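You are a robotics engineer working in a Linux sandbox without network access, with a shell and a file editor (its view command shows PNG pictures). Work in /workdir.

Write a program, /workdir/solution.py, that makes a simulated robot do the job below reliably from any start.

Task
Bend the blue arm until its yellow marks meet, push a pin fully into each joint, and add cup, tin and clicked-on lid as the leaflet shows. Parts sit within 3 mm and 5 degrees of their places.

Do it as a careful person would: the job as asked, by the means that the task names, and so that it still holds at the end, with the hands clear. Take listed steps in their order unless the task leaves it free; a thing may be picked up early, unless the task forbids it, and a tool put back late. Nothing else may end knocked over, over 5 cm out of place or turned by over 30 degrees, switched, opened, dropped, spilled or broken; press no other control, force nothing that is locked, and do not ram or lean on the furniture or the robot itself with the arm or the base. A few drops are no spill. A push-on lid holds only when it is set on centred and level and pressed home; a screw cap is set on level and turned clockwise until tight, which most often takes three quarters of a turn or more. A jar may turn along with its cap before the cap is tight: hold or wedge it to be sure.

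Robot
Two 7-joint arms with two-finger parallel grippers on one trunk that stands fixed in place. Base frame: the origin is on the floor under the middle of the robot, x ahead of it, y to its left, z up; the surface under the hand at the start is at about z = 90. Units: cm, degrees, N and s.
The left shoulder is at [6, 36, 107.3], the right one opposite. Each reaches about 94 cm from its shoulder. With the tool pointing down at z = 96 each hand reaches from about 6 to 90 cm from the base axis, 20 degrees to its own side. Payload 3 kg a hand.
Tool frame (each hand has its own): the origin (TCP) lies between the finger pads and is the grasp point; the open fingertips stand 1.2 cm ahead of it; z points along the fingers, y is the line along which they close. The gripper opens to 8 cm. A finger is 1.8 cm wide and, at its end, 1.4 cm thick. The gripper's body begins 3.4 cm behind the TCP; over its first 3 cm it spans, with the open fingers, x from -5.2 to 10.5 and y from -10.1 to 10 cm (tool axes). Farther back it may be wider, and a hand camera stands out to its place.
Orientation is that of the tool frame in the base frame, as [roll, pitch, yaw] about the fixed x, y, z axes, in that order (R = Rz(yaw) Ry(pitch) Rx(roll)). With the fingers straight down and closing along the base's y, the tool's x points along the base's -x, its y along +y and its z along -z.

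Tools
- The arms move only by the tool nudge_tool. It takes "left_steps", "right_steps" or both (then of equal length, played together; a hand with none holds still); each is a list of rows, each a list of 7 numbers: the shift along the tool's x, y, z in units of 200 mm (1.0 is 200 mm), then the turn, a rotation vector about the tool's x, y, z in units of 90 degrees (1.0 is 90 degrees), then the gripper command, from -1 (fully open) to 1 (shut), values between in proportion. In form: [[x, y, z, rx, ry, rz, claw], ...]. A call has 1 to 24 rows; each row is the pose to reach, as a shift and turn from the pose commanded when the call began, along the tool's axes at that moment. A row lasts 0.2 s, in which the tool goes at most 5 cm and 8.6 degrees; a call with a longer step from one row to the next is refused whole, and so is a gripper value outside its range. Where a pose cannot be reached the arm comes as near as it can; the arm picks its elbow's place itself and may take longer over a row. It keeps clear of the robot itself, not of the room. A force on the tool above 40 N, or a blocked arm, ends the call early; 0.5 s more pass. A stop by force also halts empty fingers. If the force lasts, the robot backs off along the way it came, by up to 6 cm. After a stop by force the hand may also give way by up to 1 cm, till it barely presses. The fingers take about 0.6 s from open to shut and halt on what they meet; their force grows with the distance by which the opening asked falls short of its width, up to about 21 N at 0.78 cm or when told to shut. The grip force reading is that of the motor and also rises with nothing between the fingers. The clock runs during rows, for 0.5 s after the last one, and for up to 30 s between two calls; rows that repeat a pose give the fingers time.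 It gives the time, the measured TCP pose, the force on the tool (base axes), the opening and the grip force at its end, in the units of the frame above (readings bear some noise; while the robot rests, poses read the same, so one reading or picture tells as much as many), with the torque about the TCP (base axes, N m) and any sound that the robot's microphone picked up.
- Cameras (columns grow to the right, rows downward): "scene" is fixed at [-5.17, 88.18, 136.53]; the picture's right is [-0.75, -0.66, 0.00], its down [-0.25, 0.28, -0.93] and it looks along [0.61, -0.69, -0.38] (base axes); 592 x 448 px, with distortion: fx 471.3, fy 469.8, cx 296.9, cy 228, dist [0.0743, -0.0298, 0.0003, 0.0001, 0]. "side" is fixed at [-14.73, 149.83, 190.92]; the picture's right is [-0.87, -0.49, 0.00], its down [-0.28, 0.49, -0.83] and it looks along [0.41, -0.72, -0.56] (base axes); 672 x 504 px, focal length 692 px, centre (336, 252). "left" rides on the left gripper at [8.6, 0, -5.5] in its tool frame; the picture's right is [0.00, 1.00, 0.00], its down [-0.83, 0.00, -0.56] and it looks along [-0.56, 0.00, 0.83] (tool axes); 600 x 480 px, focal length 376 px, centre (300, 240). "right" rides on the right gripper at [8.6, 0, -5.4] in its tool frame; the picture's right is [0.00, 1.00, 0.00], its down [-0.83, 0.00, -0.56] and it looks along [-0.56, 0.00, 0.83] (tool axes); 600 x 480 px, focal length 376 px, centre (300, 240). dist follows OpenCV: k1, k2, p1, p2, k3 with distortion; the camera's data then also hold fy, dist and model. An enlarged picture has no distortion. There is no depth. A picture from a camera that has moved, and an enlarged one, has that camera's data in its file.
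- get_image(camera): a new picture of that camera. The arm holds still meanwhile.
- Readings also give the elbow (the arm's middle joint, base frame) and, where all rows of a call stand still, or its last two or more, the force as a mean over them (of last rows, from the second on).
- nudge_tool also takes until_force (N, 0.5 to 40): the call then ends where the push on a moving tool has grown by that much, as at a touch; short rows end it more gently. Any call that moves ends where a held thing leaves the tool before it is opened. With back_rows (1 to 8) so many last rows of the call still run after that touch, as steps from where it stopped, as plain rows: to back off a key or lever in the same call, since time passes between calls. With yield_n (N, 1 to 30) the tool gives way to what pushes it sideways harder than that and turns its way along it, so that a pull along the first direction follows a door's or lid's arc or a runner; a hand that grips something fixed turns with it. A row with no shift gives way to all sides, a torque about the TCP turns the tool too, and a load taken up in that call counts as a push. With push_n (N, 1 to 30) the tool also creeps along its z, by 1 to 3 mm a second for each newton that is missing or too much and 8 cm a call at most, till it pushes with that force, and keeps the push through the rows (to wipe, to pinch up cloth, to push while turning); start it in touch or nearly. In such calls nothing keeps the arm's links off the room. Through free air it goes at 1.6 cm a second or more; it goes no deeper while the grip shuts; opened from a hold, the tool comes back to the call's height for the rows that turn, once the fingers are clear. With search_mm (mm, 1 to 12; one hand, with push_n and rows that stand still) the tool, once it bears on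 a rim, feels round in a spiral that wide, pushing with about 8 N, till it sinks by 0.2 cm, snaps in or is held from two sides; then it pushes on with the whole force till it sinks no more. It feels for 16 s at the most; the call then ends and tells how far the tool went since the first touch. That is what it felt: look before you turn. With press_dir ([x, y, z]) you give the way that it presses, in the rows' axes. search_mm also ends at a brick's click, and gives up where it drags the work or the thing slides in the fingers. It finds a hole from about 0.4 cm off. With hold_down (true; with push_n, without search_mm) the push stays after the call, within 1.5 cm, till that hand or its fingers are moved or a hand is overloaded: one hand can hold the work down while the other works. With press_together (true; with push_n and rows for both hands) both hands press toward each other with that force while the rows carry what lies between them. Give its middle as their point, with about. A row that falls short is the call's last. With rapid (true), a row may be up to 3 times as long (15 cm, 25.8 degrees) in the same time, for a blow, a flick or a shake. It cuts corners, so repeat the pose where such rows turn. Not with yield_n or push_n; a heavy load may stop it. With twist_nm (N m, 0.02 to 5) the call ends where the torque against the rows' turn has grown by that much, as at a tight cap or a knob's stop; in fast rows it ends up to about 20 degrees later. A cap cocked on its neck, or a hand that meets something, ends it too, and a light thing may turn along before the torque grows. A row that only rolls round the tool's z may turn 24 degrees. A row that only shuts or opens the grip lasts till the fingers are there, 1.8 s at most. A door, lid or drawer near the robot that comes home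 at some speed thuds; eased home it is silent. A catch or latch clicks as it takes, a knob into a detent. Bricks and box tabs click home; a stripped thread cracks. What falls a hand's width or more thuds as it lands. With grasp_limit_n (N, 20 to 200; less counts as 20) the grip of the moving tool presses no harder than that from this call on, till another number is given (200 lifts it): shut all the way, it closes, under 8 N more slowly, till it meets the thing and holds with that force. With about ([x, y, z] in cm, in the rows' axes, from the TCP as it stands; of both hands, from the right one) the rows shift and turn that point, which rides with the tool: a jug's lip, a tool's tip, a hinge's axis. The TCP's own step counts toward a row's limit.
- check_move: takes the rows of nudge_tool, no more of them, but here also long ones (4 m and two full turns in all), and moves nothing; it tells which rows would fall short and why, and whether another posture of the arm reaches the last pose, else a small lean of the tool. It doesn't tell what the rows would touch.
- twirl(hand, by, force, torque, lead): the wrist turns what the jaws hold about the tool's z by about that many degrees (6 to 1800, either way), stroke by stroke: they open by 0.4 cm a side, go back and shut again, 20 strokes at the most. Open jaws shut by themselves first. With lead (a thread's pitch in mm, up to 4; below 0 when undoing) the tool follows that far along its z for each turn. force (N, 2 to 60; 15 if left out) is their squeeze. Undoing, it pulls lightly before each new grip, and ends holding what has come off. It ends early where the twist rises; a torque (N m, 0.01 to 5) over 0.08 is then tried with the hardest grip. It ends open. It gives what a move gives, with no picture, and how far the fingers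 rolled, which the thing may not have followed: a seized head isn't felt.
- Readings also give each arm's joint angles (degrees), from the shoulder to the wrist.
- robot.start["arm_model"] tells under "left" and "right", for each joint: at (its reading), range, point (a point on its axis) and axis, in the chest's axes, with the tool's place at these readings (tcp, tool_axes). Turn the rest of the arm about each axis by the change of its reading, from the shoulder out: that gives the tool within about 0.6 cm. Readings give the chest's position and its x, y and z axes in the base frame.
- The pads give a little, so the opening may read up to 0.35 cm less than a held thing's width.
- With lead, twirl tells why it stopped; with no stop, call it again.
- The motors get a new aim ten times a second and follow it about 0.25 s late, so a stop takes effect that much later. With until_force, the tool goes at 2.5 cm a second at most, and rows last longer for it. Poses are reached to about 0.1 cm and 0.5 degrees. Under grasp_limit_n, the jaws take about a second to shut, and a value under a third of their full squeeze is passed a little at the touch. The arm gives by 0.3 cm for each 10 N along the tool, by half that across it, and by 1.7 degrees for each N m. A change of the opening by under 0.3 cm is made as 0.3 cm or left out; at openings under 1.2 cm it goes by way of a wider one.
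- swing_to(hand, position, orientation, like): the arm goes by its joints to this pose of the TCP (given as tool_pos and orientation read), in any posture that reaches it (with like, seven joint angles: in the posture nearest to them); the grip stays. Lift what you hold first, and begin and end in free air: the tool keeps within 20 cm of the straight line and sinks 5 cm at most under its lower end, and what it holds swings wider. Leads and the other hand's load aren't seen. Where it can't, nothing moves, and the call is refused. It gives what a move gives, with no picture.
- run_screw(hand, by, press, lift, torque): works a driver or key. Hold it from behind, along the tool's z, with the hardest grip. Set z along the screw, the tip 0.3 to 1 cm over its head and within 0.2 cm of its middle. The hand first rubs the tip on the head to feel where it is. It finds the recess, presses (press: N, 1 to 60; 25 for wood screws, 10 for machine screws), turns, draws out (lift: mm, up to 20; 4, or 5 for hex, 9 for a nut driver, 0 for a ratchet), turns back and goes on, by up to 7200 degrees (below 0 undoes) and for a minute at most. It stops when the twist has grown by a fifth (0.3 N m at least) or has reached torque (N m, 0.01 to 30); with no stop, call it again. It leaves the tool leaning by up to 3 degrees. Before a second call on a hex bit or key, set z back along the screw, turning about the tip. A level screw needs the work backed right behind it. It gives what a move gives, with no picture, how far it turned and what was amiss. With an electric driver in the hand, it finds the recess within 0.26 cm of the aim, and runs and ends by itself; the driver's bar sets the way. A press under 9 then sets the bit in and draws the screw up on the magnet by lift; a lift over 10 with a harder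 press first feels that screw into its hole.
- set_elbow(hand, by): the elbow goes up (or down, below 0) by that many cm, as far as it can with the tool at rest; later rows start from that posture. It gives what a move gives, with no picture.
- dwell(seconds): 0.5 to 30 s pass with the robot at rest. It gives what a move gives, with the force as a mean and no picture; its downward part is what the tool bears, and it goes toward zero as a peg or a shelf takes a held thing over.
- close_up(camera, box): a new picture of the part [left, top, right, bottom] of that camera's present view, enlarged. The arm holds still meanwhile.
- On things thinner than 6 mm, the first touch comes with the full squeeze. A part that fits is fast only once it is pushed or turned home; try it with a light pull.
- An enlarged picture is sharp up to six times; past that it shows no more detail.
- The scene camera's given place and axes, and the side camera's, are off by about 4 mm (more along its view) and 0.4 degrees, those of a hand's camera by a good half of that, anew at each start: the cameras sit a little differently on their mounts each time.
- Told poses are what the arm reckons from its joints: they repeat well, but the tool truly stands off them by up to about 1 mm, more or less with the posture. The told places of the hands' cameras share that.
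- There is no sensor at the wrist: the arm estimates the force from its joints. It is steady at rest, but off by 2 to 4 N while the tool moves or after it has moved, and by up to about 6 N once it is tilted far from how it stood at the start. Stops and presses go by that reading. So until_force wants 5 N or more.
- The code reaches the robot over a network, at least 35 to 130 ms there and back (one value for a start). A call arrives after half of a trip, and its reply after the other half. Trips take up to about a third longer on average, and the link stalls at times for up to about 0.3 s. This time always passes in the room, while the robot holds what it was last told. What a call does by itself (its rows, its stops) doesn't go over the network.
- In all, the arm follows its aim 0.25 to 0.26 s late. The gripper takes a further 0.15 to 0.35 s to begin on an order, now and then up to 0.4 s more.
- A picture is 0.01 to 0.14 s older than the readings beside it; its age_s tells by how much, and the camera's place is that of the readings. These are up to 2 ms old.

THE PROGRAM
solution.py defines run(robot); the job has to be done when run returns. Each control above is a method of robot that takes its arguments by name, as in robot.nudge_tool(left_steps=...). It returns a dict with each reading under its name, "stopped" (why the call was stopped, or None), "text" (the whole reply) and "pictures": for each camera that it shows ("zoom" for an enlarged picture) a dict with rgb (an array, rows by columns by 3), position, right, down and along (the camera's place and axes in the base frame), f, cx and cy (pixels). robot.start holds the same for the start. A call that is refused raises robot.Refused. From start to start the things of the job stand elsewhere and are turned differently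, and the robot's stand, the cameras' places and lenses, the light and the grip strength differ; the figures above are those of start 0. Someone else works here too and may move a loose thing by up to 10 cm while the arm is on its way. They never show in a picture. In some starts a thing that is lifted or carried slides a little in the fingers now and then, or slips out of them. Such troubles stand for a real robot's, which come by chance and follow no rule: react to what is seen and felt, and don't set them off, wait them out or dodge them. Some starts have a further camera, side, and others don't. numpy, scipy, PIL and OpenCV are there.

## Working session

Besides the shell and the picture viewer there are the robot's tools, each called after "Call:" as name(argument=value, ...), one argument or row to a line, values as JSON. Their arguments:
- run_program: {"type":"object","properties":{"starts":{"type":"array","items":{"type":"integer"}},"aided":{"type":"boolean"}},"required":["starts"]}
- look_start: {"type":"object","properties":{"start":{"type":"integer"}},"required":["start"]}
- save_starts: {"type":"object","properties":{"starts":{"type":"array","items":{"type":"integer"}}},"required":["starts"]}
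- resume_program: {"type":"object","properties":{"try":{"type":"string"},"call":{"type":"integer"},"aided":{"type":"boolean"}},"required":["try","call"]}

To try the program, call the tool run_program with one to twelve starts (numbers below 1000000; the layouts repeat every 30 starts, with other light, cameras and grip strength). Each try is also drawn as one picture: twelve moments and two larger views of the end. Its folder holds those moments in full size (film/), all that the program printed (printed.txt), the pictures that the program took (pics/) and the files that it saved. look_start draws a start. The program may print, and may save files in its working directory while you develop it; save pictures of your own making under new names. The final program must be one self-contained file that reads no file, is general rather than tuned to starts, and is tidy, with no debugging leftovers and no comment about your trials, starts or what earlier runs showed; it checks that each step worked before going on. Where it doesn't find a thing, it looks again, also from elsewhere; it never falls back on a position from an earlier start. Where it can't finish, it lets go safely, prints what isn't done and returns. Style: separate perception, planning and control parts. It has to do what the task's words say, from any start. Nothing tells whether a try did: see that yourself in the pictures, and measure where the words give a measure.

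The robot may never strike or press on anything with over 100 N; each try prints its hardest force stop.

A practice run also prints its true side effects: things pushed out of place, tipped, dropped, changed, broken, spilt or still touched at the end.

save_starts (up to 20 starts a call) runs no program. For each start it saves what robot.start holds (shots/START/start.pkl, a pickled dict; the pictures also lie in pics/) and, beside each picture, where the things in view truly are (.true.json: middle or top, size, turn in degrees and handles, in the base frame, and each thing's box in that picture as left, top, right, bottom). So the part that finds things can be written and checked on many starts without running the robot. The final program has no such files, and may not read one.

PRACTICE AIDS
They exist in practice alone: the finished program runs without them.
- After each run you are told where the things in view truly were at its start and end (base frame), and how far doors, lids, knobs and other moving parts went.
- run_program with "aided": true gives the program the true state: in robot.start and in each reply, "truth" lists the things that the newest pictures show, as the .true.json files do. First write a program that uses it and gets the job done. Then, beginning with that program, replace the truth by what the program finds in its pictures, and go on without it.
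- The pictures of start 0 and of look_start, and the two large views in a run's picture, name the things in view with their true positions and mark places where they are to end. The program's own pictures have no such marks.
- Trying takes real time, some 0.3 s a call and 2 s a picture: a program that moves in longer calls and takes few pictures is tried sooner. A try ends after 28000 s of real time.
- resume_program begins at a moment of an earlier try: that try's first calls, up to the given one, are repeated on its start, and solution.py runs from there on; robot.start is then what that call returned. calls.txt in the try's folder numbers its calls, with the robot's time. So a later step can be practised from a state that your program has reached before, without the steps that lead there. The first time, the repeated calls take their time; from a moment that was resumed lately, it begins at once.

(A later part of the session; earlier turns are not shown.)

```bash
cd /workdir; wc -l src/*.py dev/*.py; cat src/a_geometry.py src/b_shapes.py
```

```text
  219 src/a_geometry.py
  179 src/b_shapes.py
  199 src/c_edges.py
   58 src/f_kinematics.py
  274 src/g_motion.py
  287 src/h_ways.py
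   92 src/j_control.py
   36 dev/ba0.py
   17 dev/e1.py
   27 dev/e2.py
   32 dev/e3.py
   25 dev/e4.py
   15 dev/e5.py
   21 dev/e6.py
   16 dev/e7.py
   16 dev/env.py
   17 dev/fitpin.py
   24 dev/fitrev.py
   59 dev/fitshape.py
   15 dev/handview.py
   22 dev/ik1.py
   44 dev/lib0.py
   49 dev/lib1.py
   22 dev/null1.py
   10 dev/shape0.py
   13 dev/t1.py
   24 dev/t2.py
   19 dev/t3.py
   30 dev/tplan.py
   16 dev/tscene.py
   11 dev/util.py
 1888 total
"""Pose the blue training arm, pin its joints, and add tin, lid and cup.

Parts of this file: geometry, shapes, perception, planning, control, the job.
Lengths are in cm, angles in degrees, forces in N, all in the robot's base frame.
"""
import copy
import itertools
import math

import cv2
import numpy as np
from scipy.optimize import least_squares
from scipy.spatial import ConvexHull
from scipy.spatial.transform import Rotation

# --------------------------------------------------------------------------
# Geometry
# --------------------------------------------------------------------------

X, Y, Z = np.eye(3)
HANDS = ("left", "right")
SIDE = {"left": 1.0, "right": -1.0}
OTHER = {"left": "right", "right": "left"}
TABLE = 90.0


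def vec(*values):
    return np.array(values, float)


def unit(v):
    v = np.asarray(v, float)
    return v / np.maximum(np.linalg.norm(v, axis=-1, keepdims=True), 1e-12)


def polar(degrees):
    return vec(math.cos(math.radians(degrees)), math.sin(math.radians(degrees)))


def heading(degrees):
    return np.append(polar(degrees), 0.0)


def azimuth(v):
    return math.degrees(math.atan2(v[1], v[0]))


def angle_between(a, b):
    return math.degrees(math.acos(float(np.clip(unit(a) @ unit(b), -1, 1))))


def spin(degrees):
    """Rotation matrix of a rotation vector that is given in degrees."""
    return cv2.Rodrigues(np.radians(np.asarray(degrees, float)))[0]


def spin_of(matrix):
    return np.degrees(Rotation.from_matrix(matrix).as_rotvec())


def axes(z, x):
    """Axes with the given z, and with x as near to the given one as can be."""
    z = unit(z)
    x = unit(x - z * (x @ z))
    return np.column_stack([x, np.cross(z, x), z])


def axes_along(z):
    return axes(z, X if abs(unit(z)[0]) < 0.8 else Y)


class Pose:
    """A place p and axes R."""

    def __init__(self, p=(0, 0, 0), R=None):
        self.p = np.array(p, float)
        self.R = np.eye(3) if R is None else R

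    def __matmul__(self, other):
        return Pose(self.p + self.R @ other.p, self.R @ other.R)

    def __call__(self, points):
        return np.asarray(points, float) @ self.R.T + self.p

    def inverse(self):
        return Pose(-self.R.T @ self.p, self.R.T)

    def shifted(self, by):
        return Pose(self.p + by, self.R)

    def backed(self, by):
        return self.shifted(-by * self.z)

    def distance(self, other):
        """Length and angle between two poses."""
        return np.linalg.norm(other.p - self.p), np.linalg.norm(spin_of(self.R.T @ other.R))

    def line_to(self, other, step, turn):
        """Evenly spaced poses up to the other one, without this one."""
        length, angle = self.distance(other)
        n = max(1, math.ceil(length / step), math.ceil(angle / turn))
        twist = spin_of(self.R.T @ other.R)
        return [Pose(self.p + (other.p - self.p) * i / n, self.R @ spin(twist * i / n))
                for i in range(1, n + 1)]

    @property
    def z(self):
        return self.R[:, 2]


def small_pose(six):
    return Pose(six[:3], spin(six[3:6]))


class Solid:
    """A convex body between two parallel loops with the same number of corners.

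    tint weighs the logarithms of red, green and blue so that the body stands out from what
    lies behind it; it is zero for bare metal and None where the outline is of no use.
    """

    def __init__(self, lower, upper, tint=None, creases=False):
        self.corners = np.vstack([lower, upper])
        self.tint, self.creases = tint, creases
        self.n = n = len(lower)
        middle = self.corners.mean(0)
        cap = unit(np.cross(lower[n // 3] - lower[0], lower[2 * n // 3] - lower[0]))
        normals = np.vstack([unit(np.cross(np.roll(lower, -1, 0) - lower, upper - lower)), cap, cap])
        anchors = np.vstack([lower, lower[0], upper[0]])
        self.normals = normals * np.sign(((anchors - middle) * normals).sum(1))[:, None]
        self.offsets = (self.normals * anchors).sum(1)
        self.middle = middle
        self.radius = np.linalg.norm(self.corners - middle, axis=1).max()

    def clearance(self, points):
        """A lower bound of each point's distance from the body; negative inside."""
        return (points @ self.normals.T - self.offsets).max(-1)

    def hit(self, eye, rays):
        """How many ray lengths from the eye each ray meets the body; inf where it does not."""
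        slope = rays @ self.normals.T
        room = self.offsets - self.normals @ eye
        t = room / np.where(np.abs(slope) < 1e-9, 1e-9, slope)
        enter = np.where(slope < 0, t, -np.inf).max(1)
        leave = np.where(slope >= 0, t, np.inf).min(1)
        return np.where((enter < leave) & (enter > 0), enter, np.inf)

    def edges(self, eye):
        """Pairs of corner numbers for the edges that an eye sees as outline or crease."""
        n = self.n
        faces = self.normals @ eye > self.offsets
        here = np.arange(n)
        after = np.roll(here, -1)
        pairs = [np.column_stack([here, here + n])[faces[:n] != np.roll(faces[:n], 1)]]
        for first, cap in ((0, faces[n]), (n, faces[n + 1])):
            shown = (faces[:n] | cap) if self.creases else (faces[:n] != cap)
            pairs.append(np.column_stack([here, after])[shown] + first)
        return np.vstack(pairs)


class Decal:
    """A flat patch on a surface: a mark, a cap or a hole."""

    def __init__(self, loop, normal, tint):
        self.corners, self.normal, self.tint = loop, normal, tint
        self.middle = loop.mean(0)

    def edges(self, eye):
        here = np.arange(len(self.corners))
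        facing = unit(eye - self.middle) @ self.normal > 0.3
        return np.column_stack([here, np.roll(here, -1)])[:len(here) if facing else 0]


def circle(radius, centre=(0, 0), n=40):
    a = np.arange(n) * 2 * np.pi / n
    return np.column_stack([np.cos(a), np.sin(a)]) * radius + centre


def rounded(discs, n=48):
    """The outline of the hull of discs, each (u, v, radius)."""
    a = (np.arange(n) + 0.5) * 2 * np.pi / n
    ways = np.column_stack([np.cos(a), np.sin(a)])
    discs = np.asarray(discs, float)
    outer = discs[(ways @ discs[:, :2].T + discs[:, 2]).argmax(1)]
    return outer[:, :2] + ways * outer[:, 2:]


def rectangle(u0, u1, v0, v1):
    return vec((u0, v0), (u1, v0), (u1, v1), (u0, v1))


def dash(degrees, inner, outer, width, centre=(0, 0)):
    c, s = polar(degrees)
    return rectangle(inner, outer, -width / 2, width / 2) @ vec((c, s), (-s, c)) + centre


def at_x(loop, x):
    return np.column_stack([np.full(len(loop), x), loop])


def at_z(loop, z):
    return np.column_stack([loop, np.full(len(loop), z)])


def slab_x(loop, x0, x1, tint=None):
    return Solid(at_x(loop, x0), at_x(loop, x1), tint)


def slab_z(loop, z0, z1, tint=None):
    return Solid(at_z(loop, z0), at_z(loop, z1), tint)


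def box(x0, x1, y0, y1, z0, z1, tint=None):
    return slab_z(rectangle(x0, x1, y0, y1), z0, z1, tint)


def cone(z0, r0, z1, r1, tint=None, creases=False, centre=(0, 0), n=40):
    return Solid(at_z(circle(r0, centre, n), z0), at_z(circle(r1, centre, n), z1), tint, creases)


# --------------------------------------------------------------------------
# Shapes of the parts and of the robot's hand
# --------------------------------------------------------------------------

BLUE = (-0.5, -0.5, 1.0)
NOT_BLUE = (0.5, 0.5, -1.0)
HOLE = (0.0, 0.0, -1.0)
DARK = (-0.33, -0.33, -0.33)
LIGHT = (0.33, 0.33, 0.33)
METAL = (0.0, 0.0, 0.0)
RED = (1.0, -0.5, -0.5)
ORANGE = (1.0, 0.0, -1.0)

# The blue arm, drawn with its marks together. Its frame stands on the table under the turret's
# axis, x runs along the three level joints, and the arm reaches toward -y.
JOINTS = ("turret", "shoulder", "elbow", "wrist")
JOINT_RANGES = ((-45, 60), (-30, 45), (-90, 15), (-45, 75))
PLATE = (-9.0, 8.5, -17.5, 9.0)
PLATE_TOP, BASE_TOP, TURRET_TOP = 0.75, 3.8, 5.0
SHOULDER = vec(0, 10.5)
ELBOW = 17 * polar(110)
WRIST = 14 * polar(235)
FRONT = (-2.15, -0.38)
BACK = (-0.13, 1.9)
WRIST_RING = vec(-1.27, -6.6, 0.58)
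CUP_RING = vec(-5.8, -13.5, 1.35)
# For each joint: the link that has the mouth of its pin's hole, the mouth, and the way in.
HOLES = (
    (1, np.append(5.52 * polar(121.9), TURRET_TOP), -Z),
    (2, np.append(FRONT[0], 1.9 * polar(80)), X),
    (2, np.append(FRONT[0], ELBOW + 1.9 * polar(70)), X),
    (4, np.append(FRONT[0], 1.9 * polar(90)), X),
)


def blue_arm_links():
    """Solids and decals of base, turret, upper arm, forearm and wrist, each in its own frame."""
    def face_mark(degrees, inner, outer, centre, x):
        return Decal(at_x(dash(degrees, inner, outer, 0.36, centre), x), -X, NOT_BLUE)

    def top_mark(inner, outer, z):
        return Decal(at_z(dash(195, inner, outer, 0.36), z), Z, NOT_BLUE)

    def cap(centre):
        return Decal(at_x(circle(0.86, centre, 20), FRONT[0] - 0.09), -X, NOT_BLUE)

    def hole(joint):
        _, mouth, way = HOLES[joint]
        return Decal(Pose(mouth, axes_along(way))(at_z(circle(0.33, n=12), 0)), -way, HOLE)

    def motor(centre):
        return slab_x(circle(2.3, centre, 16), BACK[1], 3.5)

    origin, r = vec(0, 0), 1.25
    plate = [(x, y, r) for x in (PLATE[0] + r, PLATE[1] - r) for y in (PLATE[2] + r, PLATE[3] - r)]
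    c, s = polar(235)
    cover = rectangle(4.15, 10.3, 3.0, 4.5) @ vec((c, s), (s, -c))
    base = [slab_z(rounded(plate, 16), 0, PLATE_TOP, DARK), cone(PLATE_TOP, 7.47, BASE_TOP, 7.47, BLUE),
            top_mark(6.67, 7.43, BASE_TOP), cone(PLATE_TOP, 2.42, CUP_RING[2], 2.42, centre=CUP_RING[:2], n=16)]
    turret = [cone(BASE_TOP, 6.58, TURRET_TOP, 6.58, BLUE),
              slab_x(rounded([(*SHOULDER, 3.57), (-2.9, TURRET_TOP, 0.1), (2.9, TURRET_TOP, 0.1)]), *BACK, BLUE),
              motor(SHOULDER), top_mark(5.36, 6.56, TURRET_TOP), hole(0),
              face_mark(10, 2.85, 3.52, SHOULDER, BACK[0])]
    upper = [slab_x(rounded([(0, 0, 2.8), (*ELBOW, 2.56)]), *FRONT, BLUE), cap(origin), cap(ELBOW), hole(1), hole(2),
             face_mark(10, 1.78, 2.62, origin, FRONT[0]), face_mark(125, 1.57, 2.41, ELBOW, FRONT[0])]
    forearm = [slab_x(rounded([(0, 0, 3.28), (*WRIST, 3.18)]), *BACK, BLUE), slab_x(cover, 0.3, 1.6, BLUE),
               motor(origin), motor(WRIST),
               face_mark(125, 2.54, 3.17, origin, BACK[0]), face_mark(40, 2.51, 3.12, WRIST, BACK[0])]
    wrist = [slab_x(rounded([(0, 0, 2.51), (-3.18, 0, 0.99)]), *FRONT, BLUE), cap(origin), hole(3),
             face_mark(40, 1.56, 2.41, origin, FRONT[0]),
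             cone(-WRIST_RING[2], 2.56, WRIST_RING[2], 2.56, METAL, True, WRIST_RING[:2], 24)]
    return base, turret, upper, forearm, wrist


LINKS = blue_arm_links()


def link_poses(values):
    """Frames of the five links for values (x, y, z, yaw, and the four joint angles)."""
    poses = [Pose(values[:3], spin(Z * values[3]))]
    for pivot, axis, angle in zip((vec(0, 0), SHOULDER, ELBOW, WRIST), (Z, X, X, X), values[4:8]):
        poses.append(poses[-1] @ Pose(np.append(0, pivot), spin(axis * angle)))
    return poses


def blue_arm(values):
    return [(item, pose) for items, pose in zip(LINKS, link_poses(values)) for item in items]


# A pin's frame lies in the middle of its head, with z toward the tip. Tin, lid and cup have
# their frames in the middle of the foot, with z up.
HEAD_RADIUS, HEAD_HALF, SHAFT_RADIUS, PIN_TIP = 0.8, 0.9, 0.3, 4.5
SHAFT = PIN_TIP - HEAD_HALF
TIN_FLANGE, TIN_TOP, LID_FOOT, LID_TOP, CUP_TOP = 4.0, 7.0, 6.0, 3.4, 5.25
PARTS = {
    "pin": [cone(-HEAD_HALF, HEAD_RADIUS, HEAD_HALF, HEAD_RADIUS, RED, n=24),
            cone(HEAD_HALF, SHAFT_RADIUS, PIN_TIP - 0.3, SHAFT_RADIUS, METAL, n=12),
            cone(PIN_TIP - 0.3, SHAFT_RADIUS, PIN_TIP, 0.15, METAL, n=12)],
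    "tin": [cone(0, 1.7, TIN_FLANGE, 2.0, METAL), cone(TIN_FLANGE, 2.35, 4.35, 2.35, METAL),
            cone(4.35, 2.0, TIN_TOP, 2.0, METAL), Decal(at_z(circle(1.9), TIN_TOP), Z, DARK)],
    "lid": [cone(0, 2.35, 1.22, 2.35, METAL, True), cone(1.22, 2.35, 2.0, 0.88),
            cone(2.0, 0.88, 3.3, 0.88, METAL, n=24)],
    "cup": [cone(0, 1.78, CUP_TOP, 2.54, ORANGE)],
}
# Spheres along each part's axis, as (z, radius), that stand for it while it is carried.
BULK = {"pin": ((-0.3, 0.9), (0.3, 0.9), (1.6, 0.4), (2.4, 0.4), (3.3, 0.4), (4.2, 0.4)),
        "tin": ((1.4, 2.0), (4.2, 2.4), (5.6, 2.2)), "lid": ((1.0, 2.4), (2.6, 1.1)),
        "cup": ((1.5, 2.2), (4.0, 2.7))}

HOLDER = box(-8.5, 8.5, -2.5, 2.5, 0, 4, DARK)
# The leaflet's frame lies in the middle of its lower edge, with x leading behind it.
LEAFLET_WIDTH, LEAFLET_RISE = 42.0, vec(13.5, 0, 26.5)
LEAFLET = Solid(at_z(rectangle(-1, 20, -22.5, 22.5), 0), at_z(rectangle(12.5, 15.5, -22.5, 22.5), 27))


def frame_on(place, axis):
    """A frame for a round thing, with x up where the thing lies."""
    return Pose(place, axes(axis, X if abs(axis[2]) > 0.75 else Z))


class Thing:
    """A loose part. One that has been put in rides on a link of the blue arm."""

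    def __init__(self, kind, pose):
        self.kind, self.pose = kind, pose
        self.link = self.seat = None

    def placed(self, pose=None):
        return [(item, pose or self.pose) for item in PARTS[self.kind]]

    @property
    def middle(self):
        return self.pose(Z * np.mean([z for z, _ in BULK[self.kind]]))


class Scene:
    """What is known of the things on the table."""

    def __init__(self):
        self.arm = None
        self.things = []
        self.furniture = {}

    def loose(self, kind):
        return [thing for thing in self.things if thing.kind == kind and thing.link is None]

    def attach(self, thing, link):
        thing.link, thing.seat = link, link_poses(self.arm)[link].inverse() @ thing.pose

    def set_arm(self, values):
        self.arm = np.array(values, float)
        for thing in self.things:
            if thing.link is not None:
                thing.pose = link_poses(self.arm)[thing.link] @ thing.seat

    def solids(self, without=(), arm=None):
        """All placed solids but those of the given things, for the blue arm as it is or as given."""
        placed = blue_arm(self.arm if arm is None else arm) + list(self.furniture.values())
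        placed += [part for thing in self.things if thing not in without for part in thing.placed()]
        return [(item, pose) for item, pose in placed if isinstance(item, Solid)]


# Where a hand's camera is meant to sit in the tool's frame.
CAMERA = Pose((8.6, 0, -5.45), axes(vec(-0.563, 0, 0.826), Y))


def finger_solids(gap, margin=0.0):
    """The two fingers in the tool's frame."""
    solids = []
    for sign in (1, -1):
        def section(half, inner, outer, z):
            span = sorted((sign * (gap / 2 + inner - margin), sign * (gap / 2 + outer + margin)))
            return at_z(rectangle(-half - margin, half + margin, *span), z)
        solids += [Solid(section(0.9, 0, 1.4, 1.2 + margin), section(0.9, 0, 1.4, -0.7)),
                   Solid(section(0.9, 0.3, 1.4, -0.7), section(1.05, 1.0, 2.6, -2.4)),
                   Solid(section(1.05, 1.0, 2.6, -2.4), section(1.05, 1.0, 2.6, -3.6))]
    return solids
```

```bash
cd /workdir; cat src/c_edges.py src/f_kinematics.py
```

```text
# --------------------------------------------------------------------------
# Perception: pictures, and fitting shapes to the edges in them
# --------------------------------------------------------------------------


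class View:
    """A picture of a hand's camera, with the tool's pose and the fingers' opening."""

    def __init__(self, picture, hand, tool, gap):
        self.hand, self.tool, self.gap = hand, tool, gap
        self.rgb = picture["rgb"].astype(np.float32)
        self.f = float(picture["f"])
        self.centre = vec(picture["cx"] - 0.5, picture["cy"] - 0.5)
        self.size = vec(self.rgb.shape[1], self.rgb.shape[0])
        told = np.column_stack([picture["right"], picture["down"], picture["along"]])
        self.told = Pose(picture["position"], Rotation.from_matrix(told).as_matrix())
        self.camera = self.told

    def project(self, points, camera=None):
        camera = camera or self.camera
        local = (np.asarray(points) - camera.p) @ camera.R
        return self.f * local[..., :2] / np.maximum(local[..., 2:], 0.1) + self.centre

    def rays(self, pixels):
        flat = (np.asarray(pixels, float) - self.centre) / self.f
        return np.concatenate([flat, np.ones(flat.shape[:-1] + (1,))], -1) @ self.camera.R.T

    def on_level(self, pixels, height):
        rays = self.rays(pixels)
        return self.camera.p + rays * (height - self.camera.p[2]) / np.minimum(rays[..., 2:], -1e-3)

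    def inside(self, pixels, margin=2):
        return ((pixels > margin) & (pixels < self.size - 1 - margin)).all(-1)

    def sample(self, pixels, image=None):
        """The image at an array of pixels of shape (m, n, 2)."""
        grid = np.ascontiguousarray(pixels, np.float32)
        return cv2.remap(self.rgb if image is None else image, grid, None, cv2.INTER_LINEAR,
                         borderMode=cv2.BORDER_REPLICATE)

    def fingers(self, margin=0.25):
        return [(solid, self.tool) for solid in finger_solids(self.gap, margin)]

    def sees(self, points, others=()):
        """Which points lie in the picture and are hidden neither by fingers nor by the others."""
        rays = points - self.camera.p
        depth = first_hit(self.fingers() + list(others), self.camera.p, rays)[0]
        return self.inside(self.project(points)) & (depth > 1 - 0.2 / np.linalg.norm(rays, axis=1))


def tinted(rgb, tint):
    return np.log(rgb + 8.0) @ np.asarray(tint, np.float32)


def first_hit(placed, eye, rays):
    """For each ray, how far along it the first of the placed solids is, and that one's number."""
    depth = np.full((len(placed) + 1, len(rays)), np.inf)
    for i, (item, pose) in enumerate(placed):
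        if isinstance(item, Solid):
            depth[i] = item.hit((eye - pose.p) @ pose.R, rays @ pose.R)
    return depth.min(0), depth.argmin(0)


def corners_of(placed):
    return np.vstack([pose(item.corners) for item, pose in placed])


class Edges:
    """Points on the edges of placed shapes that a view should show, and where it does show them."""

    def __init__(self, view, placed, others=(), spacing=0.4):
        self.view = view
        eye = view.camera.p
        ends, share, owner, first = [], [], [], 0
        for i, (item, pose) in enumerate(placed):
            if item.tint is not None:
                pairs = item.edges((eye - pose.p) @ pose.R)
                length = np.linalg.norm(item.corners[pairs[:, 0]] - item.corners[pairs[:, 1]], axis=1)
                count = np.ceil(length / (spacing if isinstance(item, Solid) else spacing / 2)).astype(int)
                ends.append(np.repeat(pairs, count, 0) + first)
                share += [(np.arange(c) + 0.5) / c for c in count]
                owner.append(np.full(count.sum(), i))
            first += len(item.corners)
        self.ends, self.owner = np.vstack(ends), np.concatenate(owner)
        self.share = np.concatenate(share + [np.zeros(0)])[:, None]
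        corners = corners_of(placed)
        self.pixels = view.project(self.points(corners))
        along = unit(view.project(corners[self.ends[:, 1]]) - view.project(corners[self.ends[:, 0]]))
        normals = np.column_stack([along[:, 1], -along[:, 0]])
        middles = view.project(np.array([pose(item.middle) for item, pose in placed]))[self.owner]
        self.normals = normals * np.sign((normals * (self.pixels - middles)).sum(1))[:, None]
        self.tints = np.array([item.tint or METAL for item, _ in placed], np.float32)[self.owner]
        self.depth = (self.points(corners) - eye) @ view.camera.z
        self.keep(view.inside(self.pixels, 4) & (self.depth > 3))
        self.keep(view.sees(self.points(corners), list(placed) + list(others)))
        beyond = view.rays(self.pixels + self.normals * (0.08 * view.f / self.depth)[:, None])
        blockers = list(placed) + view.fingers()
        depth, behind = first_hit(blockers, eye, beyond)
        kinds = [item.tint for item, _ in blockers]
        alike = np.array([isinstance(placed[o][0], Solid) and not placed[o][0].creases
                          and kinds[o] == kinds[b] for o, b in zip(self.owner, behind)], bool)
        self.keep(np.isinf(depth) | (~alike & (depth > self.depth - 0.5)))
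        self.found = np.zeros(len(self.pixels), bool)
        self.seen = self.pixels

    def keep(self, chosen):
        for name in ("ends", "share", "owner", "pixels", "normals", "tints", "depth"):
            setattr(self, name, getattr(self, name)[chosen])

    def points(self, corners):
        return corners[self.ends[:, 0]] * (1 - self.share) + corners[self.ends[:, 1]] * self.share

    def search(self, reach):
        """Look for each edge up to reach (cm) to either side of where it is expected."""
        if not len(self.pixels):
            return self
        view = self.view
        span = max(2.5, reach * view.f / np.median(self.depth))
        step = max(0.5, span / 24)
        pad = max(3, round(2.0 * max(1.0, view.f / 800) / step))
        half = math.ceil(span / step) + pad
        offsets = np.arange(-half, half + 1) * step
        grid = self.pixels[:, None] + offsets[:, None] * self.normals[:, None]
        across = (self.normals @ vec((0, 1), (-1, 0)))[:, None]
        colours = sum(view.sample(grid + across * k) for k in (-1.5, -0.5, 0.5, 1.5)) / 4
        logs = np.log(colours + 8.0)
        sums = np.cumsum(np.pad(logs, ((0, 0), (1, 0), (0, 0))), 1)
        k = np.arange(pad, len(offsets) - pad)
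        jump = ((sums[:, k] - sums[:, k - pad]) - (sums[:, k + 1 + pad] - sums[:, k + 1])) / pad
        bare = ~self.tints.any(1)
        strength = np.where(bare[:, None], 1.5 * np.abs(jump).mean(2), np.einsum("mkc,mc->mk", jump, self.tints))
        score = np.sqrt(np.maximum(strength, 0)) * np.exp(-0.5 * (offsets[k] / (1.2 * span)) ** 2)
        best = score.argmax(1)
        rows = np.arange(len(best))
        window = colours[rows[:, None], k[best][:, None] + np.arange(-pad, pad + 1)]
        change = window[:, 0] - window[:, -1]
        slope = np.maximum(-np.einsum("mkc,mc->mk", np.diff(window, axis=1), change), 0) ** 2
        fine = (slope * (np.arange(-pad, pad) + 0.5)).sum(1) / np.maximum(slope.sum(1), 1e-9)
        self.found = (strength[rows, best] > 0.07) & (best > 0) & (best < len(k) - 1)
        self.seen = self.pixels + self.normals * (offsets[k[best]] + fine * step)[:, None]
        return self

    def misfit(self, corners, camera):
        """How far (cm) each edge point lies from the edge that was found for it."""
        off = ((self.view.project(self.points(corners), camera) - self.seen) * self.normals).sum(1)
        return off * self.depth / self.view.f


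class Fit:
    """The result of fit_edges: values, their covariance, and the share of edges that agree."""

    def __init__(self, values, covariance, edges, agree):
        self.values, self.covariance, self.edges, self.agree = values, covariance, edges, agree
        self.count = int(sum(a.sum() for a in agree))
        self.quality = self.count / max(1, sum(len(a) for a in agree))

    def quality_of(self, owners):
        flags = np.concatenate([a[np.isin(e.owner, owners)] for e, a in zip(self.edges, self.agree)])
        return flags.mean() if len(flags) else 0.0


def fit_edges(views, shape, guess, prior, covariance, reaches, camera=None, others=(), spacing=0.4,
              tolerance=0.06):
    """Move shape(values) until its edges lie on those in the views.

    camera(values, number) gives a view's camera where that is being estimated too.
    """
    values = np.array(guess, float)
    stiffness = np.linalg.inv(covariance)
    camera = camera or (lambda _, i: views[i].camera)

    def misfits(v):
        corners = corners_of(shape(v))
        return [e.misfit(corners, camera(v, i)) for i, e in enumerate(edges)]

    for reach in reaches:
        for i, view in enumerate(views):
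            view.camera = camera(values, i)
        edges = [Edges(view, shape(values), others, spacing).search(reach) for view in views]
        found = np.concatenate([e.found for e in edges])
        noise = np.concatenate([np.maximum(0.012, 0.4 * e.depth / e.view.f)
                                * math.sqrt(max(1.0, len(e.depth) / 40)) for e in edges])
        start = np.concatenate(misfits(values))
        slopes = np.column_stack([(np.concatenate(misfits(values + 1e-3 * d)) - start) / 1e-3
                                  for d in np.eye(len(values))])
        change = np.zeros(len(values))
        for scale in (1.0, 0.5, 0.3, 0.2, 0.2):
            off = start + slopes @ change
            weight = found / noise ** 2 / (1 + (off / max(0.04, scale * reach)) ** 2) ** 2
            normal = slopes.T @ (weight[:, None] * slopes) + stiffness
            change = -np.linalg.solve(normal, slopes.T @ (weight * start) + stiffness @ (values - prior))
        values = values + change
    for i, view in enumerate(views):
        view.camera = camera(values, i)
    agree = [e.found & (np.abs(off) < np.maximum(tolerance, 0.9 * e.depth / e.view.f))
             for e, off in zip(edges, misfits(values))]
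    return Fit(values, np.linalg.inv(normal), edges, agree)


# --------------------------------------------------------------------------
# Planning: the robot's kinematics
# --------------------------------------------------------------------------


class Chain:
    """One of the robot's arms, from the model that the robot tells at the start."""

    def __init__(self, model, chest):
        self.at = np.array(model["at"], float)
        self.low, self.high = np.array(model["range"], float).T
        self.points = chest(model["point"])
        self.axes = unit(np.array(model["axis"], float) @ chest.R.T)
        tool_axes = Rotation.from_matrix(np.array(model["tool_axes"], float).T).as_matrix()
        self.home = chest @ Pose(model["tcp"], tool_axes)
        self.cross = np.array([np.cross(np.eye(3), a) for a in self.axes])
        self.square = self.cross @ self.cross

    def frames(self, q):
        """For joint angles of shape (n, 7): how each link has turned and shifted from the model's."""
        angle = np.radians(q - self.at)[..., None, None]
        turns = np.eye(3) + np.sin(angle) * self.cross + (1 - np.cos(angle)) * self.square
        shifts = self.points - np.einsum("njab,jb->nja", turns, self.points)
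        for j in range(1, 7):
            shifts[:, j] = shifts[:, j - 1] + np.einsum("nab,nb->na", turns[:, j - 1], shifts[:, j])
            turns[:, j] = turns[:, j - 1] @ turns[:, j]
        return turns, shifts

    def tool(self, q):
        turns, shifts = self.frames(np.atleast_2d(q))
        return Pose(shifts[0, 6], turns[0, 6]) @ self.home

    def room(self, q):
        """Degrees to the nearest joint limit."""
        return np.minimum(q - self.low, self.high - q).min(-1)

    def solve(self, places, turns, seeds, steps=40):
        """Joint angles for a batch of tool poses, kept off the limits, and which were reached."""
        q = np.array(seeds, float)
        for step in range(steps + 1):
            R, p = self.frames(q)
            tip = p[:, 6] + R[:, 6] @ self.home.p
            twist = Rotation.from_matrix(turns @ (R[:, 6] @ self.home.R).transpose(0, 2, 1)).as_rotvec()
            error = np.hstack([places - tip, 30 * twist])
            if step == steps:
                return q, np.linalg.norm(error, axis=1) < 0.15
            ways = np.einsum("njab,jb->nja", R, self.axes)
            arms = tip[:, None] - p - np.einsum("njab,jb->nja", R, self.points)
            J = np.concatenate([np.cross(ways, arms), 30 * ways], 2)
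            inverse = J @ np.linalg.inv(J.transpose(0, 2, 1) @ J + 2.0 * np.eye(6))
            away = np.exp((self.low - q) / 15) - np.exp((q - self.high) / 15)
            away *= 0.4 * (step < steps - 4)
            change = away + np.einsum("njk,nk->nj", inverse, error - np.einsum("njk,nj->nk", J, away))
            change = np.degrees(change)
            change *= np.minimum(1, 25 / np.maximum(np.abs(change).max(1, keepdims=True), 1e-9))
            q = np.clip(q + change, self.low + 1, self.high - 1)
```

```bash
cd /workdir; cat src/g_motion.py src/j_control.py
```

```text
# --------------------------------------------------------------------------
# Planning: keeping clear of things
# --------------------------------------------------------------------------

# The room that fingers, gripper and arm must keep, and what all of them keep more in a swing.
FINGER_ROOM, GRIPPER_ROOM, ARM_ROOM, SWING_ROOM = 0.12, 0.4, 1.2, 2.0
JOINT_ROOM = 6.0


def balls(xs, ys, zs, radius):
    return np.array([(x, y, z, radius) for x in xs for y in ys for z in zs], float)


GRIPPER = np.vstack([
    balls((-1.55, 1.55), np.linspace(-9.7, 9.7, 15), (-3.9,), 0.5),
    balls((0,), np.linspace(-8.2, 8.2, 8), (-6.0, -8.6), 2.15),
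    balls((-4.8, -3.3), (-1.25, 1.25), (-4.9, -6.35, -7.8), 0.45),
    [(x, y, -12.0, 1.3) for x, y in circle(3.2, n=10)],
    [(0, 0, -9.0, 3.3), (0, 0, -14.5, 4.5), (8.9, 0, -6.6, 2.1), (6.0, 0, -8.0, 0.9), (4.2, 0, -8.8, 0.9),
     (-2, 4, -12.8, 2.4), (-4, 2, -12.8, 2.4), (-4, 6, -12.5, 2.0), (-6, 4, -12.5, 2.0)],
]) + (0, 0, 0, GRIPPER_ROOM)


def finger_balls(gap):
    """Points on both fingers, with the room that they need as radius."""
    sections = ((1.2, 0.9, (0, 0.7, 1.4)), (0.25, 0.9, (0, 1.4)), (-0.7, 0.9, (0, 1.4)),
                (-1.6, 1.0, (0.6, 2.0)), (-2.4, 1.05, (1.0, 2.6)), (-3.4, 1.05, (2.6,)))
    return np.vstack([balls((-half, 0, half) if z > 1 else (-half, half),
                            [side * (gap / 2 + y) for y in ys for side in (1, -1)], (z,), FINGER_ROOM)
                      for z, half, ys in sections])


def carried(spheres, places, turns):
    """Spheres of shape (m, 4) or (n, m, 4), put into each of n frames."""
    centres = spheres[..., :3] @ turns.transpose(0, 2, 1) + places[:, None]
    return np.concatenate([centres, np.broadcast_to(spheres[..., 3:], centres.shape[:2] + (1,))], -1)


def clearance(spheres, obstacles, reach=4.0):
    """For each row of spheres, the least distance from the obstacles, up to reach."""
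    centres, radii = spheres[..., :3].reshape(-1, 3), spheres[..., 3].reshape(-1)
    x, y, z = np.ascontiguousarray(centres.T)
    pad = radii + reach
    least = np.full(len(centres), reach)
    for solid, pose in obstacles:
        corners = pose(solid.corners)
        low, high = corners.min(0), corners.max(0)
        near = np.flatnonzero((z - pad < high[2]) & (y - pad < high[1]) & (y + pad > low[1])
                              & (x - pad < high[0]) & (x + pad > low[0]))
        if len(near):
            apart = solid.clearance((centres[near] - pose.p) @ pose.R) - radii[near]
            least[near] = np.minimum(least[near], apart)
    return least.reshape(spheres.shape[:-1]).min(-1)


def above(spheres, height):
    return (spheres[..., 2] - spheres[..., 3]).min(-1) - height


def apart(a, b):
    """The least distance between two sets of spheres, row by row."""
    between = np.linalg.norm(a[..., :, None, :3] - b[..., None, :, :3], axis=-1)
    return (between - a[..., :, None, 3] - b[..., None, :, 3]).min((-1, -2))


class Body:
    """Spheres that cover one of the robot's arms."""

    def __init__(self, chain):
        self.chain = chain
        shoulder, upper, elbow, wrist = chain.points[1:5]
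        ahead = chain.axes[4] * np.sign(chain.axes[4] @ (wrist - elbow))
        side, tool = chain.axes[5], chain.home
        motor = tool(Z * -20.7)
        near = [(0, shoulder - 12 * Z, 7), (0, shoulder - 24 * Z, 9), (1, shoulder - 6 * chain.axes[1], 7),
                (1, shoulder + 6 * chain.axes[1], 7)]
        near += [(2, shoulder + (upper - shoulder) * share, 6.5) for share in (0.3, 0.55, 0.8)]
        middle = [(2, elbow + chain.axes[3] * out, 6.3) for out in (-5, 5)]
        middle += [(4, wrist - ahead * back + side * out, radius)
                   for back, out, radius in ((30, 0, 6.2), (22, 1.5, 6.0), (15, 6, 4.3))]
        far = [(4, wrist - 8 * ahead + 8.5 * side, 4.0), (4, wrist + 7.5 * side, 5.5), (4, wrist + 3 * side, 5.4),
               (5, wrist - side, 4.8), (5, (wrist + motor) / 2, 4.8), (5, motor - 3.5 * tool.z, 5.0),
               (5, motor + tool.z, 4.8)]
        hand = [(6, tool(centre), radius) for centre, radius in (
            ((0, 0, -1), 4.5), ((0, -7, -7), 4.5), ((0, 7, -7), 4.5), ((-1, 0, -8), 5), ((8.5, 0, -7), 2.6),
            ((-4.5, 4.5, -12.5), 3.2))]
        parts = near + middle + far + hand
        self.links = np.array([link for link, _, _ in parts])
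        self.spheres = np.array([(*centre, radius) for _, centre, radius in parts])
        self.near, self.middle, self.far = np.cumsum([len(near), len(middle), len(far)])

    def at(self, q):
        """The spheres, the tool's places and the tool's axes for joint angles of shape (n, 7)."""
        R, p = self.chain.frames(q)
        spheres = np.tile(self.spheres, (len(q), 1, 1))
        spheres[..., :3] = np.einsum("nmab,mb->nma", R[:, self.links], self.spheres[:, :3]) + p[:, self.links]
        return spheres, p[:, 6] + R[:, 6] @ self.chain.home.p, R[:, 6] @ self.chain.home.R


class Step:
    """One pose of a way, with the fingers' gap, the load, and what is to be kept clear of there.

    The gripper and the arm keep clear of the obstacles and of the touched solids, the fingers of
    the obstacles only. The load's spheres are given in the tool's frame.
    """

    def __init__(self, pose, gap, obstacles, touched=(), load=None, room=0.0):
        self.pose, self.gap, self.load, self.room = pose, gap, load, room
        self.obstacles, self.touched = obstacles, touched


class Way:
    """Steps for a hand to go through in straight lines. The first and last lie in free air."""

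    def __init__(self, steps, cost, choice=None, group=None):
        self.steps, self.cost, self.choice, self.group = steps, cost, choice, group
        self.hand = self.joints = None

    @property
    def poses(self):
        return [step.pose for step in self.steps]


class Planner:
    """Chooses among ways, and finds postures and swings for them."""

    def __init__(self, start):
        chest = Pose(start["chest position"], np.array(start["chest axes"], float).T)
        self.chains = {hand: Chain(start["arm_model"][hand], chest) for hand in HANDS}
        self.bodies = {hand: Body(self.chains[hand]) for hand in HANDS}
        self.stands = np.array([(*picture["position"], 8.0) for name, picture in start["pictures"].items()
                                if name not in HANDS]).reshape(-1, 4)
        self.floor = TABLE
        self.random = np.random.default_rng(0)

    def hand_slack(self, steps):
        """For steps among the same obstacles: the room to spare, and that from the table."""
        places = np.array([step.pose.p for step in steps])
        turns = np.array([step.pose.R for step in steps])
        outlines = {gap: finger_balls(gap) for gap in {step.gap for step in steps}}
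        fingers = np.array([outlines[step.gap] for step in steps])
        if steps[0].load is not None:
            fingers = np.concatenate([fingers, [step.load for step in steps]], 1)
        fingers, gripper = carried(fingers, places, turns), carried(GRIPPER, places, turns)
        first = steps[0]
        slack = np.minimum(clearance(fingers, first.obstacles),
                           clearance(gripper, list(first.obstacles) + list(first.touched)))
        slack = np.minimum(slack, above(gripper, self.floor))
        return slack - first.room, above(fingers, self.floor) - first.room

    def arm_slack(self, hand, q, postures, obstacles):
        """The room that the arm's links have to spare from the things, the table and the robot."""
        body = self.bodies[hand]
        spheres = body.at(q)[0]
        links = spheres[:, body.near:body.far]
        other = np.vstack([self.bodies[OTHER[hand]].at(postures[OTHER[hand]][None])[0][0], self.stands])
        return np.min([clearance(links, obstacles, 6.0) - ARM_ROOM, above(links, self.floor) - ARM_ROOM,
                       links[..., 0].min(1) + 14, apart(spheres[:, body.near:], other) - 3,
                       apart(spheres[:, body.middle:], spheres[:, :body.near]) - 1,
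                       apart(spheres[:, body.far:], spheres[:, body.near:body.middle]) + 1], 0)

    def clear_ways(self, ways):
        """The ways on which the hand touches nothing, made dearer the closer they pass."""
        least = np.full(len(ways), 1.5)
        left = np.arange(len(ways))
        for k in np.argsort([step.room for step in ways[0].steps], kind="stable") if ways else ():
            if len(left):
                slack, height = self.hand_slack([ways[i].steps[k] for i in left])
                least[left] = np.minimum(least[left], slack + ways[0].steps[k].room / 2)
                left = left[(slack > 0) & (height > 0)]
        for i in left:
            ways[i].cost += 1.5 * (1.5 - least[i]) ** 2
        return [ways[i] for i in left]

    def track(self, hand, ways, q, postures):
        """What it costs the arm to go through each way from its posture q; inf where it cannot."""
        chain = self.chains[hand]
        room, slack = chain.room(q), np.full(len(q), 4.0)
        for k, step in enumerate(ways[0].steps):
            live = np.flatnonzero((room > JOINT_ROOM) & (slack > 0))
            if len(live):
                poses = [ways[i].steps[k].pose for i in live]
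                q[live], reached = chain.solve(np.array([pose.p for pose in poses]),
                                               np.array([pose.R for pose in poses]), q[live], 4)
                room[live] = np.minimum(room[live], np.where(reached, chain.room(q[live]), 0))
                solids = list(step.obstacles) + list(step.touched)
                slack[live] = np.minimum(slack[live], self.arm_slack(hand, q[live], postures, solids) - step.room)
        cost = 3 * np.maximum(0, 1 - room / 30) ** 2 + 2 * (1 - slack / 4) ** 2
        return np.where((room > JOINT_ROOM) & (slack > 0), cost, np.inf)

    def reachable(self, hand, ways, postures, keep=10, seeds=8):
        """Copies of the cheapest clear ways of each group that a hand can take, with a posture for each."""
        chain, now = self.chains[hand], postures[hand]
        groups = {}
        for way in sorted(ways, key=lambda way: way.cost):
            groups.setdefault(way.group, []).append(way)
        tried = [way for group in groups.values() for way in group[:keep] for _ in range(seeds)]
        if not tried:
            return []
        q = chain.at + self.random.normal(size=(len(tried), 7)) * (40, 20, 40, 20, 60, 30, 0)
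        q[:, 6] = self.random.uniform(chain.low[6], chain.high[6], len(q))
        q[::seeds] = now
        q, reached = chain.solve(np.array([way.steps[0].pose.p for way in tried]),
                                 np.array([way.steps[0].pose.R for way in tried]),
                                 np.clip(q, chain.low + 5, chain.high - 5), 30)
        costs = self.track(hand, tried, q.copy(), postures) + 0.004 * np.linalg.norm(q - now, axis=1)
        costs = np.where(reached, costs, np.inf).reshape(-1, seeds)
        found = []
        for row, best in enumerate(costs.argmin(1)):
            if np.isfinite(costs[row, best]):
                way = copy.copy(tried[row * seeds])
                way.hand, way.joints, way.cost = hand, q[row * seeds + best], way.cost + costs[row, best]
                found.append(way)
        return sorted(found, key=lambda way: way.cost)

    def still_open(self, hand, way, postures):
        """Whether a way can be taken from the posture that the arm has now."""
        for step in way.steps:
            step.room = 0.0
        return bool(self.clear_ways([way])) and np.isfinite(
            self.track(hand, [way], postures[hand][None].copy(), postures)[0])

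    def swing_slack(self, hand, q, postures, step):
        _, places, turns = self.bodies[hand].at(q)
        outline = [GRIPPER, finger_balls(step.gap)] + ([] if step.load is None else [step.load])
        spheres = carried(np.vstack(outline), places, turns)
        return np.min([clearance(spheres, step.obstacles), above(spheres, self.floor),
                       self.arm_slack(hand, q, postures, step.obstacles)], 0)

    def route(self, hand, goal, postures, step):
        """Postures that lead to the goal by straight joint moves through free air, or None."""
        chain, start = self.chains[hand], postures[hand]
        ends = self.swing_slack(hand, np.array([start, goal]), postures, step)

        def free(a, b):
            q = np.linspace(a, b, 2 + int(np.abs(b - a).max() / 2.5))
            wanted = np.min([np.full(len(q), SWING_ROOM + 1.0)] + [
                slack - 0.4 + 0.04 * np.abs(q - end).max(1) for slack, end in zip(ends, (start, goal))], 0)
            return (self.swing_slack(hand, q, postures, step) > wanted).all()

        trees = [[[start]], [[goal]]]
        paths = [[start, goal]] if free(start, goal) else []
        for attempt in range(0 if paths else 500):
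            if len(paths) >= 4 or (paths and attempt > 80):
                break
            centre = start + (goal - start) * self.random.uniform()
            via = np.clip(centre + self.random.normal(size=7) * min(45, 12 + 0.4 * attempt),
                          chain.low + 10, chain.high - 10)
            if self.swing_slack(hand, via[None], postures, step)[0] > SWING_ROOM + 1.0:
                nearest = [min(tree, key=lambda path: np.linalg.norm(path[-1] - via)) for tree in trees]
                joined = [free(path[-1], via) for path in nearest]
                if all(joined):
                    paths.append(nearest[0] + [via] + nearest[1][::-1])
                elif any(joined):
                    trees[joined.index(True)].append(nearest[joined.index(True)] + [via])
        if not paths:
            return None
        path = min(paths, key=lambda path: np.linalg.norm(np.diff(path, axis=0), axis=1).sum())
        hops, i = [], 0
        while i < len(path) - 1:
            j = next(j for j in range(len(path) - 1, i, -1) if j == i + 1 or free(path[i], path[j]))
            hops, i = hops + self.hops(hand, path[i], path[j]), j
        return hops

    def hops(self, hand, a, b):
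        """A joint move cut into pieces in which the tool neither strays nor sinks much."""
        places = self.bodies[hand].at(np.linspace(a, b, 13))[1]
        strays = np.linalg.norm(places - np.linspace(places[0], places[-1], 13), axis=1).max()
        sinks = min(places[0, 2], places[-1, 2]) - places[:, 2].min()
        if strays < 13 and sinks < 3:
            return [b]
        return self.hops(hand, a, (a + b) / 2) + self.hops(hand, (a + b) / 2, b)


# --------------------------------------------------------------------------
# Control: the robot's hands and cameras
# --------------------------------------------------------------------------


class Setback(Exception):
    """A step did not work out and is to be tried afresh."""


def euler_of(R):
    pitch = math.atan2(-R[2, 0], math.hypot(R[0, 0], R[1, 0]))
    yaw = math.atan2(R[1, 0], R[0, 0])
    rest = (spin(Z * math.degrees(yaw)) @ spin(Y * math.degrees(pitch))).T @ R
    return [math.degrees(angle) for angle in (math.atan2(rest[2, 1], rest[2, 2]), pitch, yaw)]


class Hand:
    """One arm with its gripper and camera; the readings are shared with the other one."""

    def __init__(self, robot, name, readings):
        self.robot, self.name, self.readings = robot, name, readings
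        self.aim = self.pose
        self.opening = self.gap

    def reading(self, what):
        return np.array(self.readings[f"{self.name}_{what}"], float)

    @property
    def pose(self):
        turn = Rotation.from_euler("xyz", self.reading("orientation"), degrees=True)
        return Pose(self.reading("tool_pos"), turn.as_matrix())

    @property
    def joints(self):
        return self.reading("joint angles")

    @property
    def gap(self):
        return float(self.reading("finger_gap"))

    @property
    def force(self):
        return self.reading("force")

    def call(self, control, **arguments):
        try:
            reply = getattr(self.robot, control)(**arguments)
        except self.robot.Refused as refusal:
            raise Setback(f"{control} was refused: {refusal}") from None
        self.readings.update(reply)
        return reply

    def follow(self, poses, **guard):
        """Go through closely spaced poses. Tells whether a force or a block ended that early."""
        for first in range(0, len(poses), 24):
            some = poses[first:first + 24]
            moves = [self.aim.inverse() @ pose for pose in some]
            claw = min(1.0, max(-1.0, 1 - self.opening / 4))
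            rows = [[*map(float, move.p / 20), *map(float, spin_of(move.R) / 90), claw] for move in moves]
            reply = self.call("nudge_tool", **{f"{self.name}_steps": rows}, **guard)
            self.aim = some[-1]
            if reply["stopped"]:
                self.aim = self.pose
                return True
        return False

    def go(self, *poses, pace=2.5, **guard):
        """Go through the poses in straight lines, pace cm a row, and come to rest."""
        rows = []
        for pose in poses:
            rows += (rows[-1] if rows else self.aim).line_to(pose, pace, min(7.0, 4 * pace))
        return self.follow(rows + rows[-1:], **guard)

    def set_gap(self, gap):
        self.opening = gap
        self.follow([self.aim] * 3)

    def swing(self, pose, joints):
        reply = self.call("swing_to", hand=self.name, position=pose.p.tolist(), orientation=euler_of(pose.R),
                          like=joints.tolist())
        self.aim = self.pose if reply["stopped"] else pose
        if reply["stopped"]:
            raise Setback(f"a swing was stopped: {reply['stopped']}")

    def picture(self, box=None):
        if box is None:
            shot = self.call("get_image", camera=self.name)["pictures"][self.name]
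        else:
            shot = self.call("close_up", camera=self.name, box=[float(edge) for edge in box])["pictures"]["zoom"]
        return View(shot, self.name, self.pose, self.gap)
```

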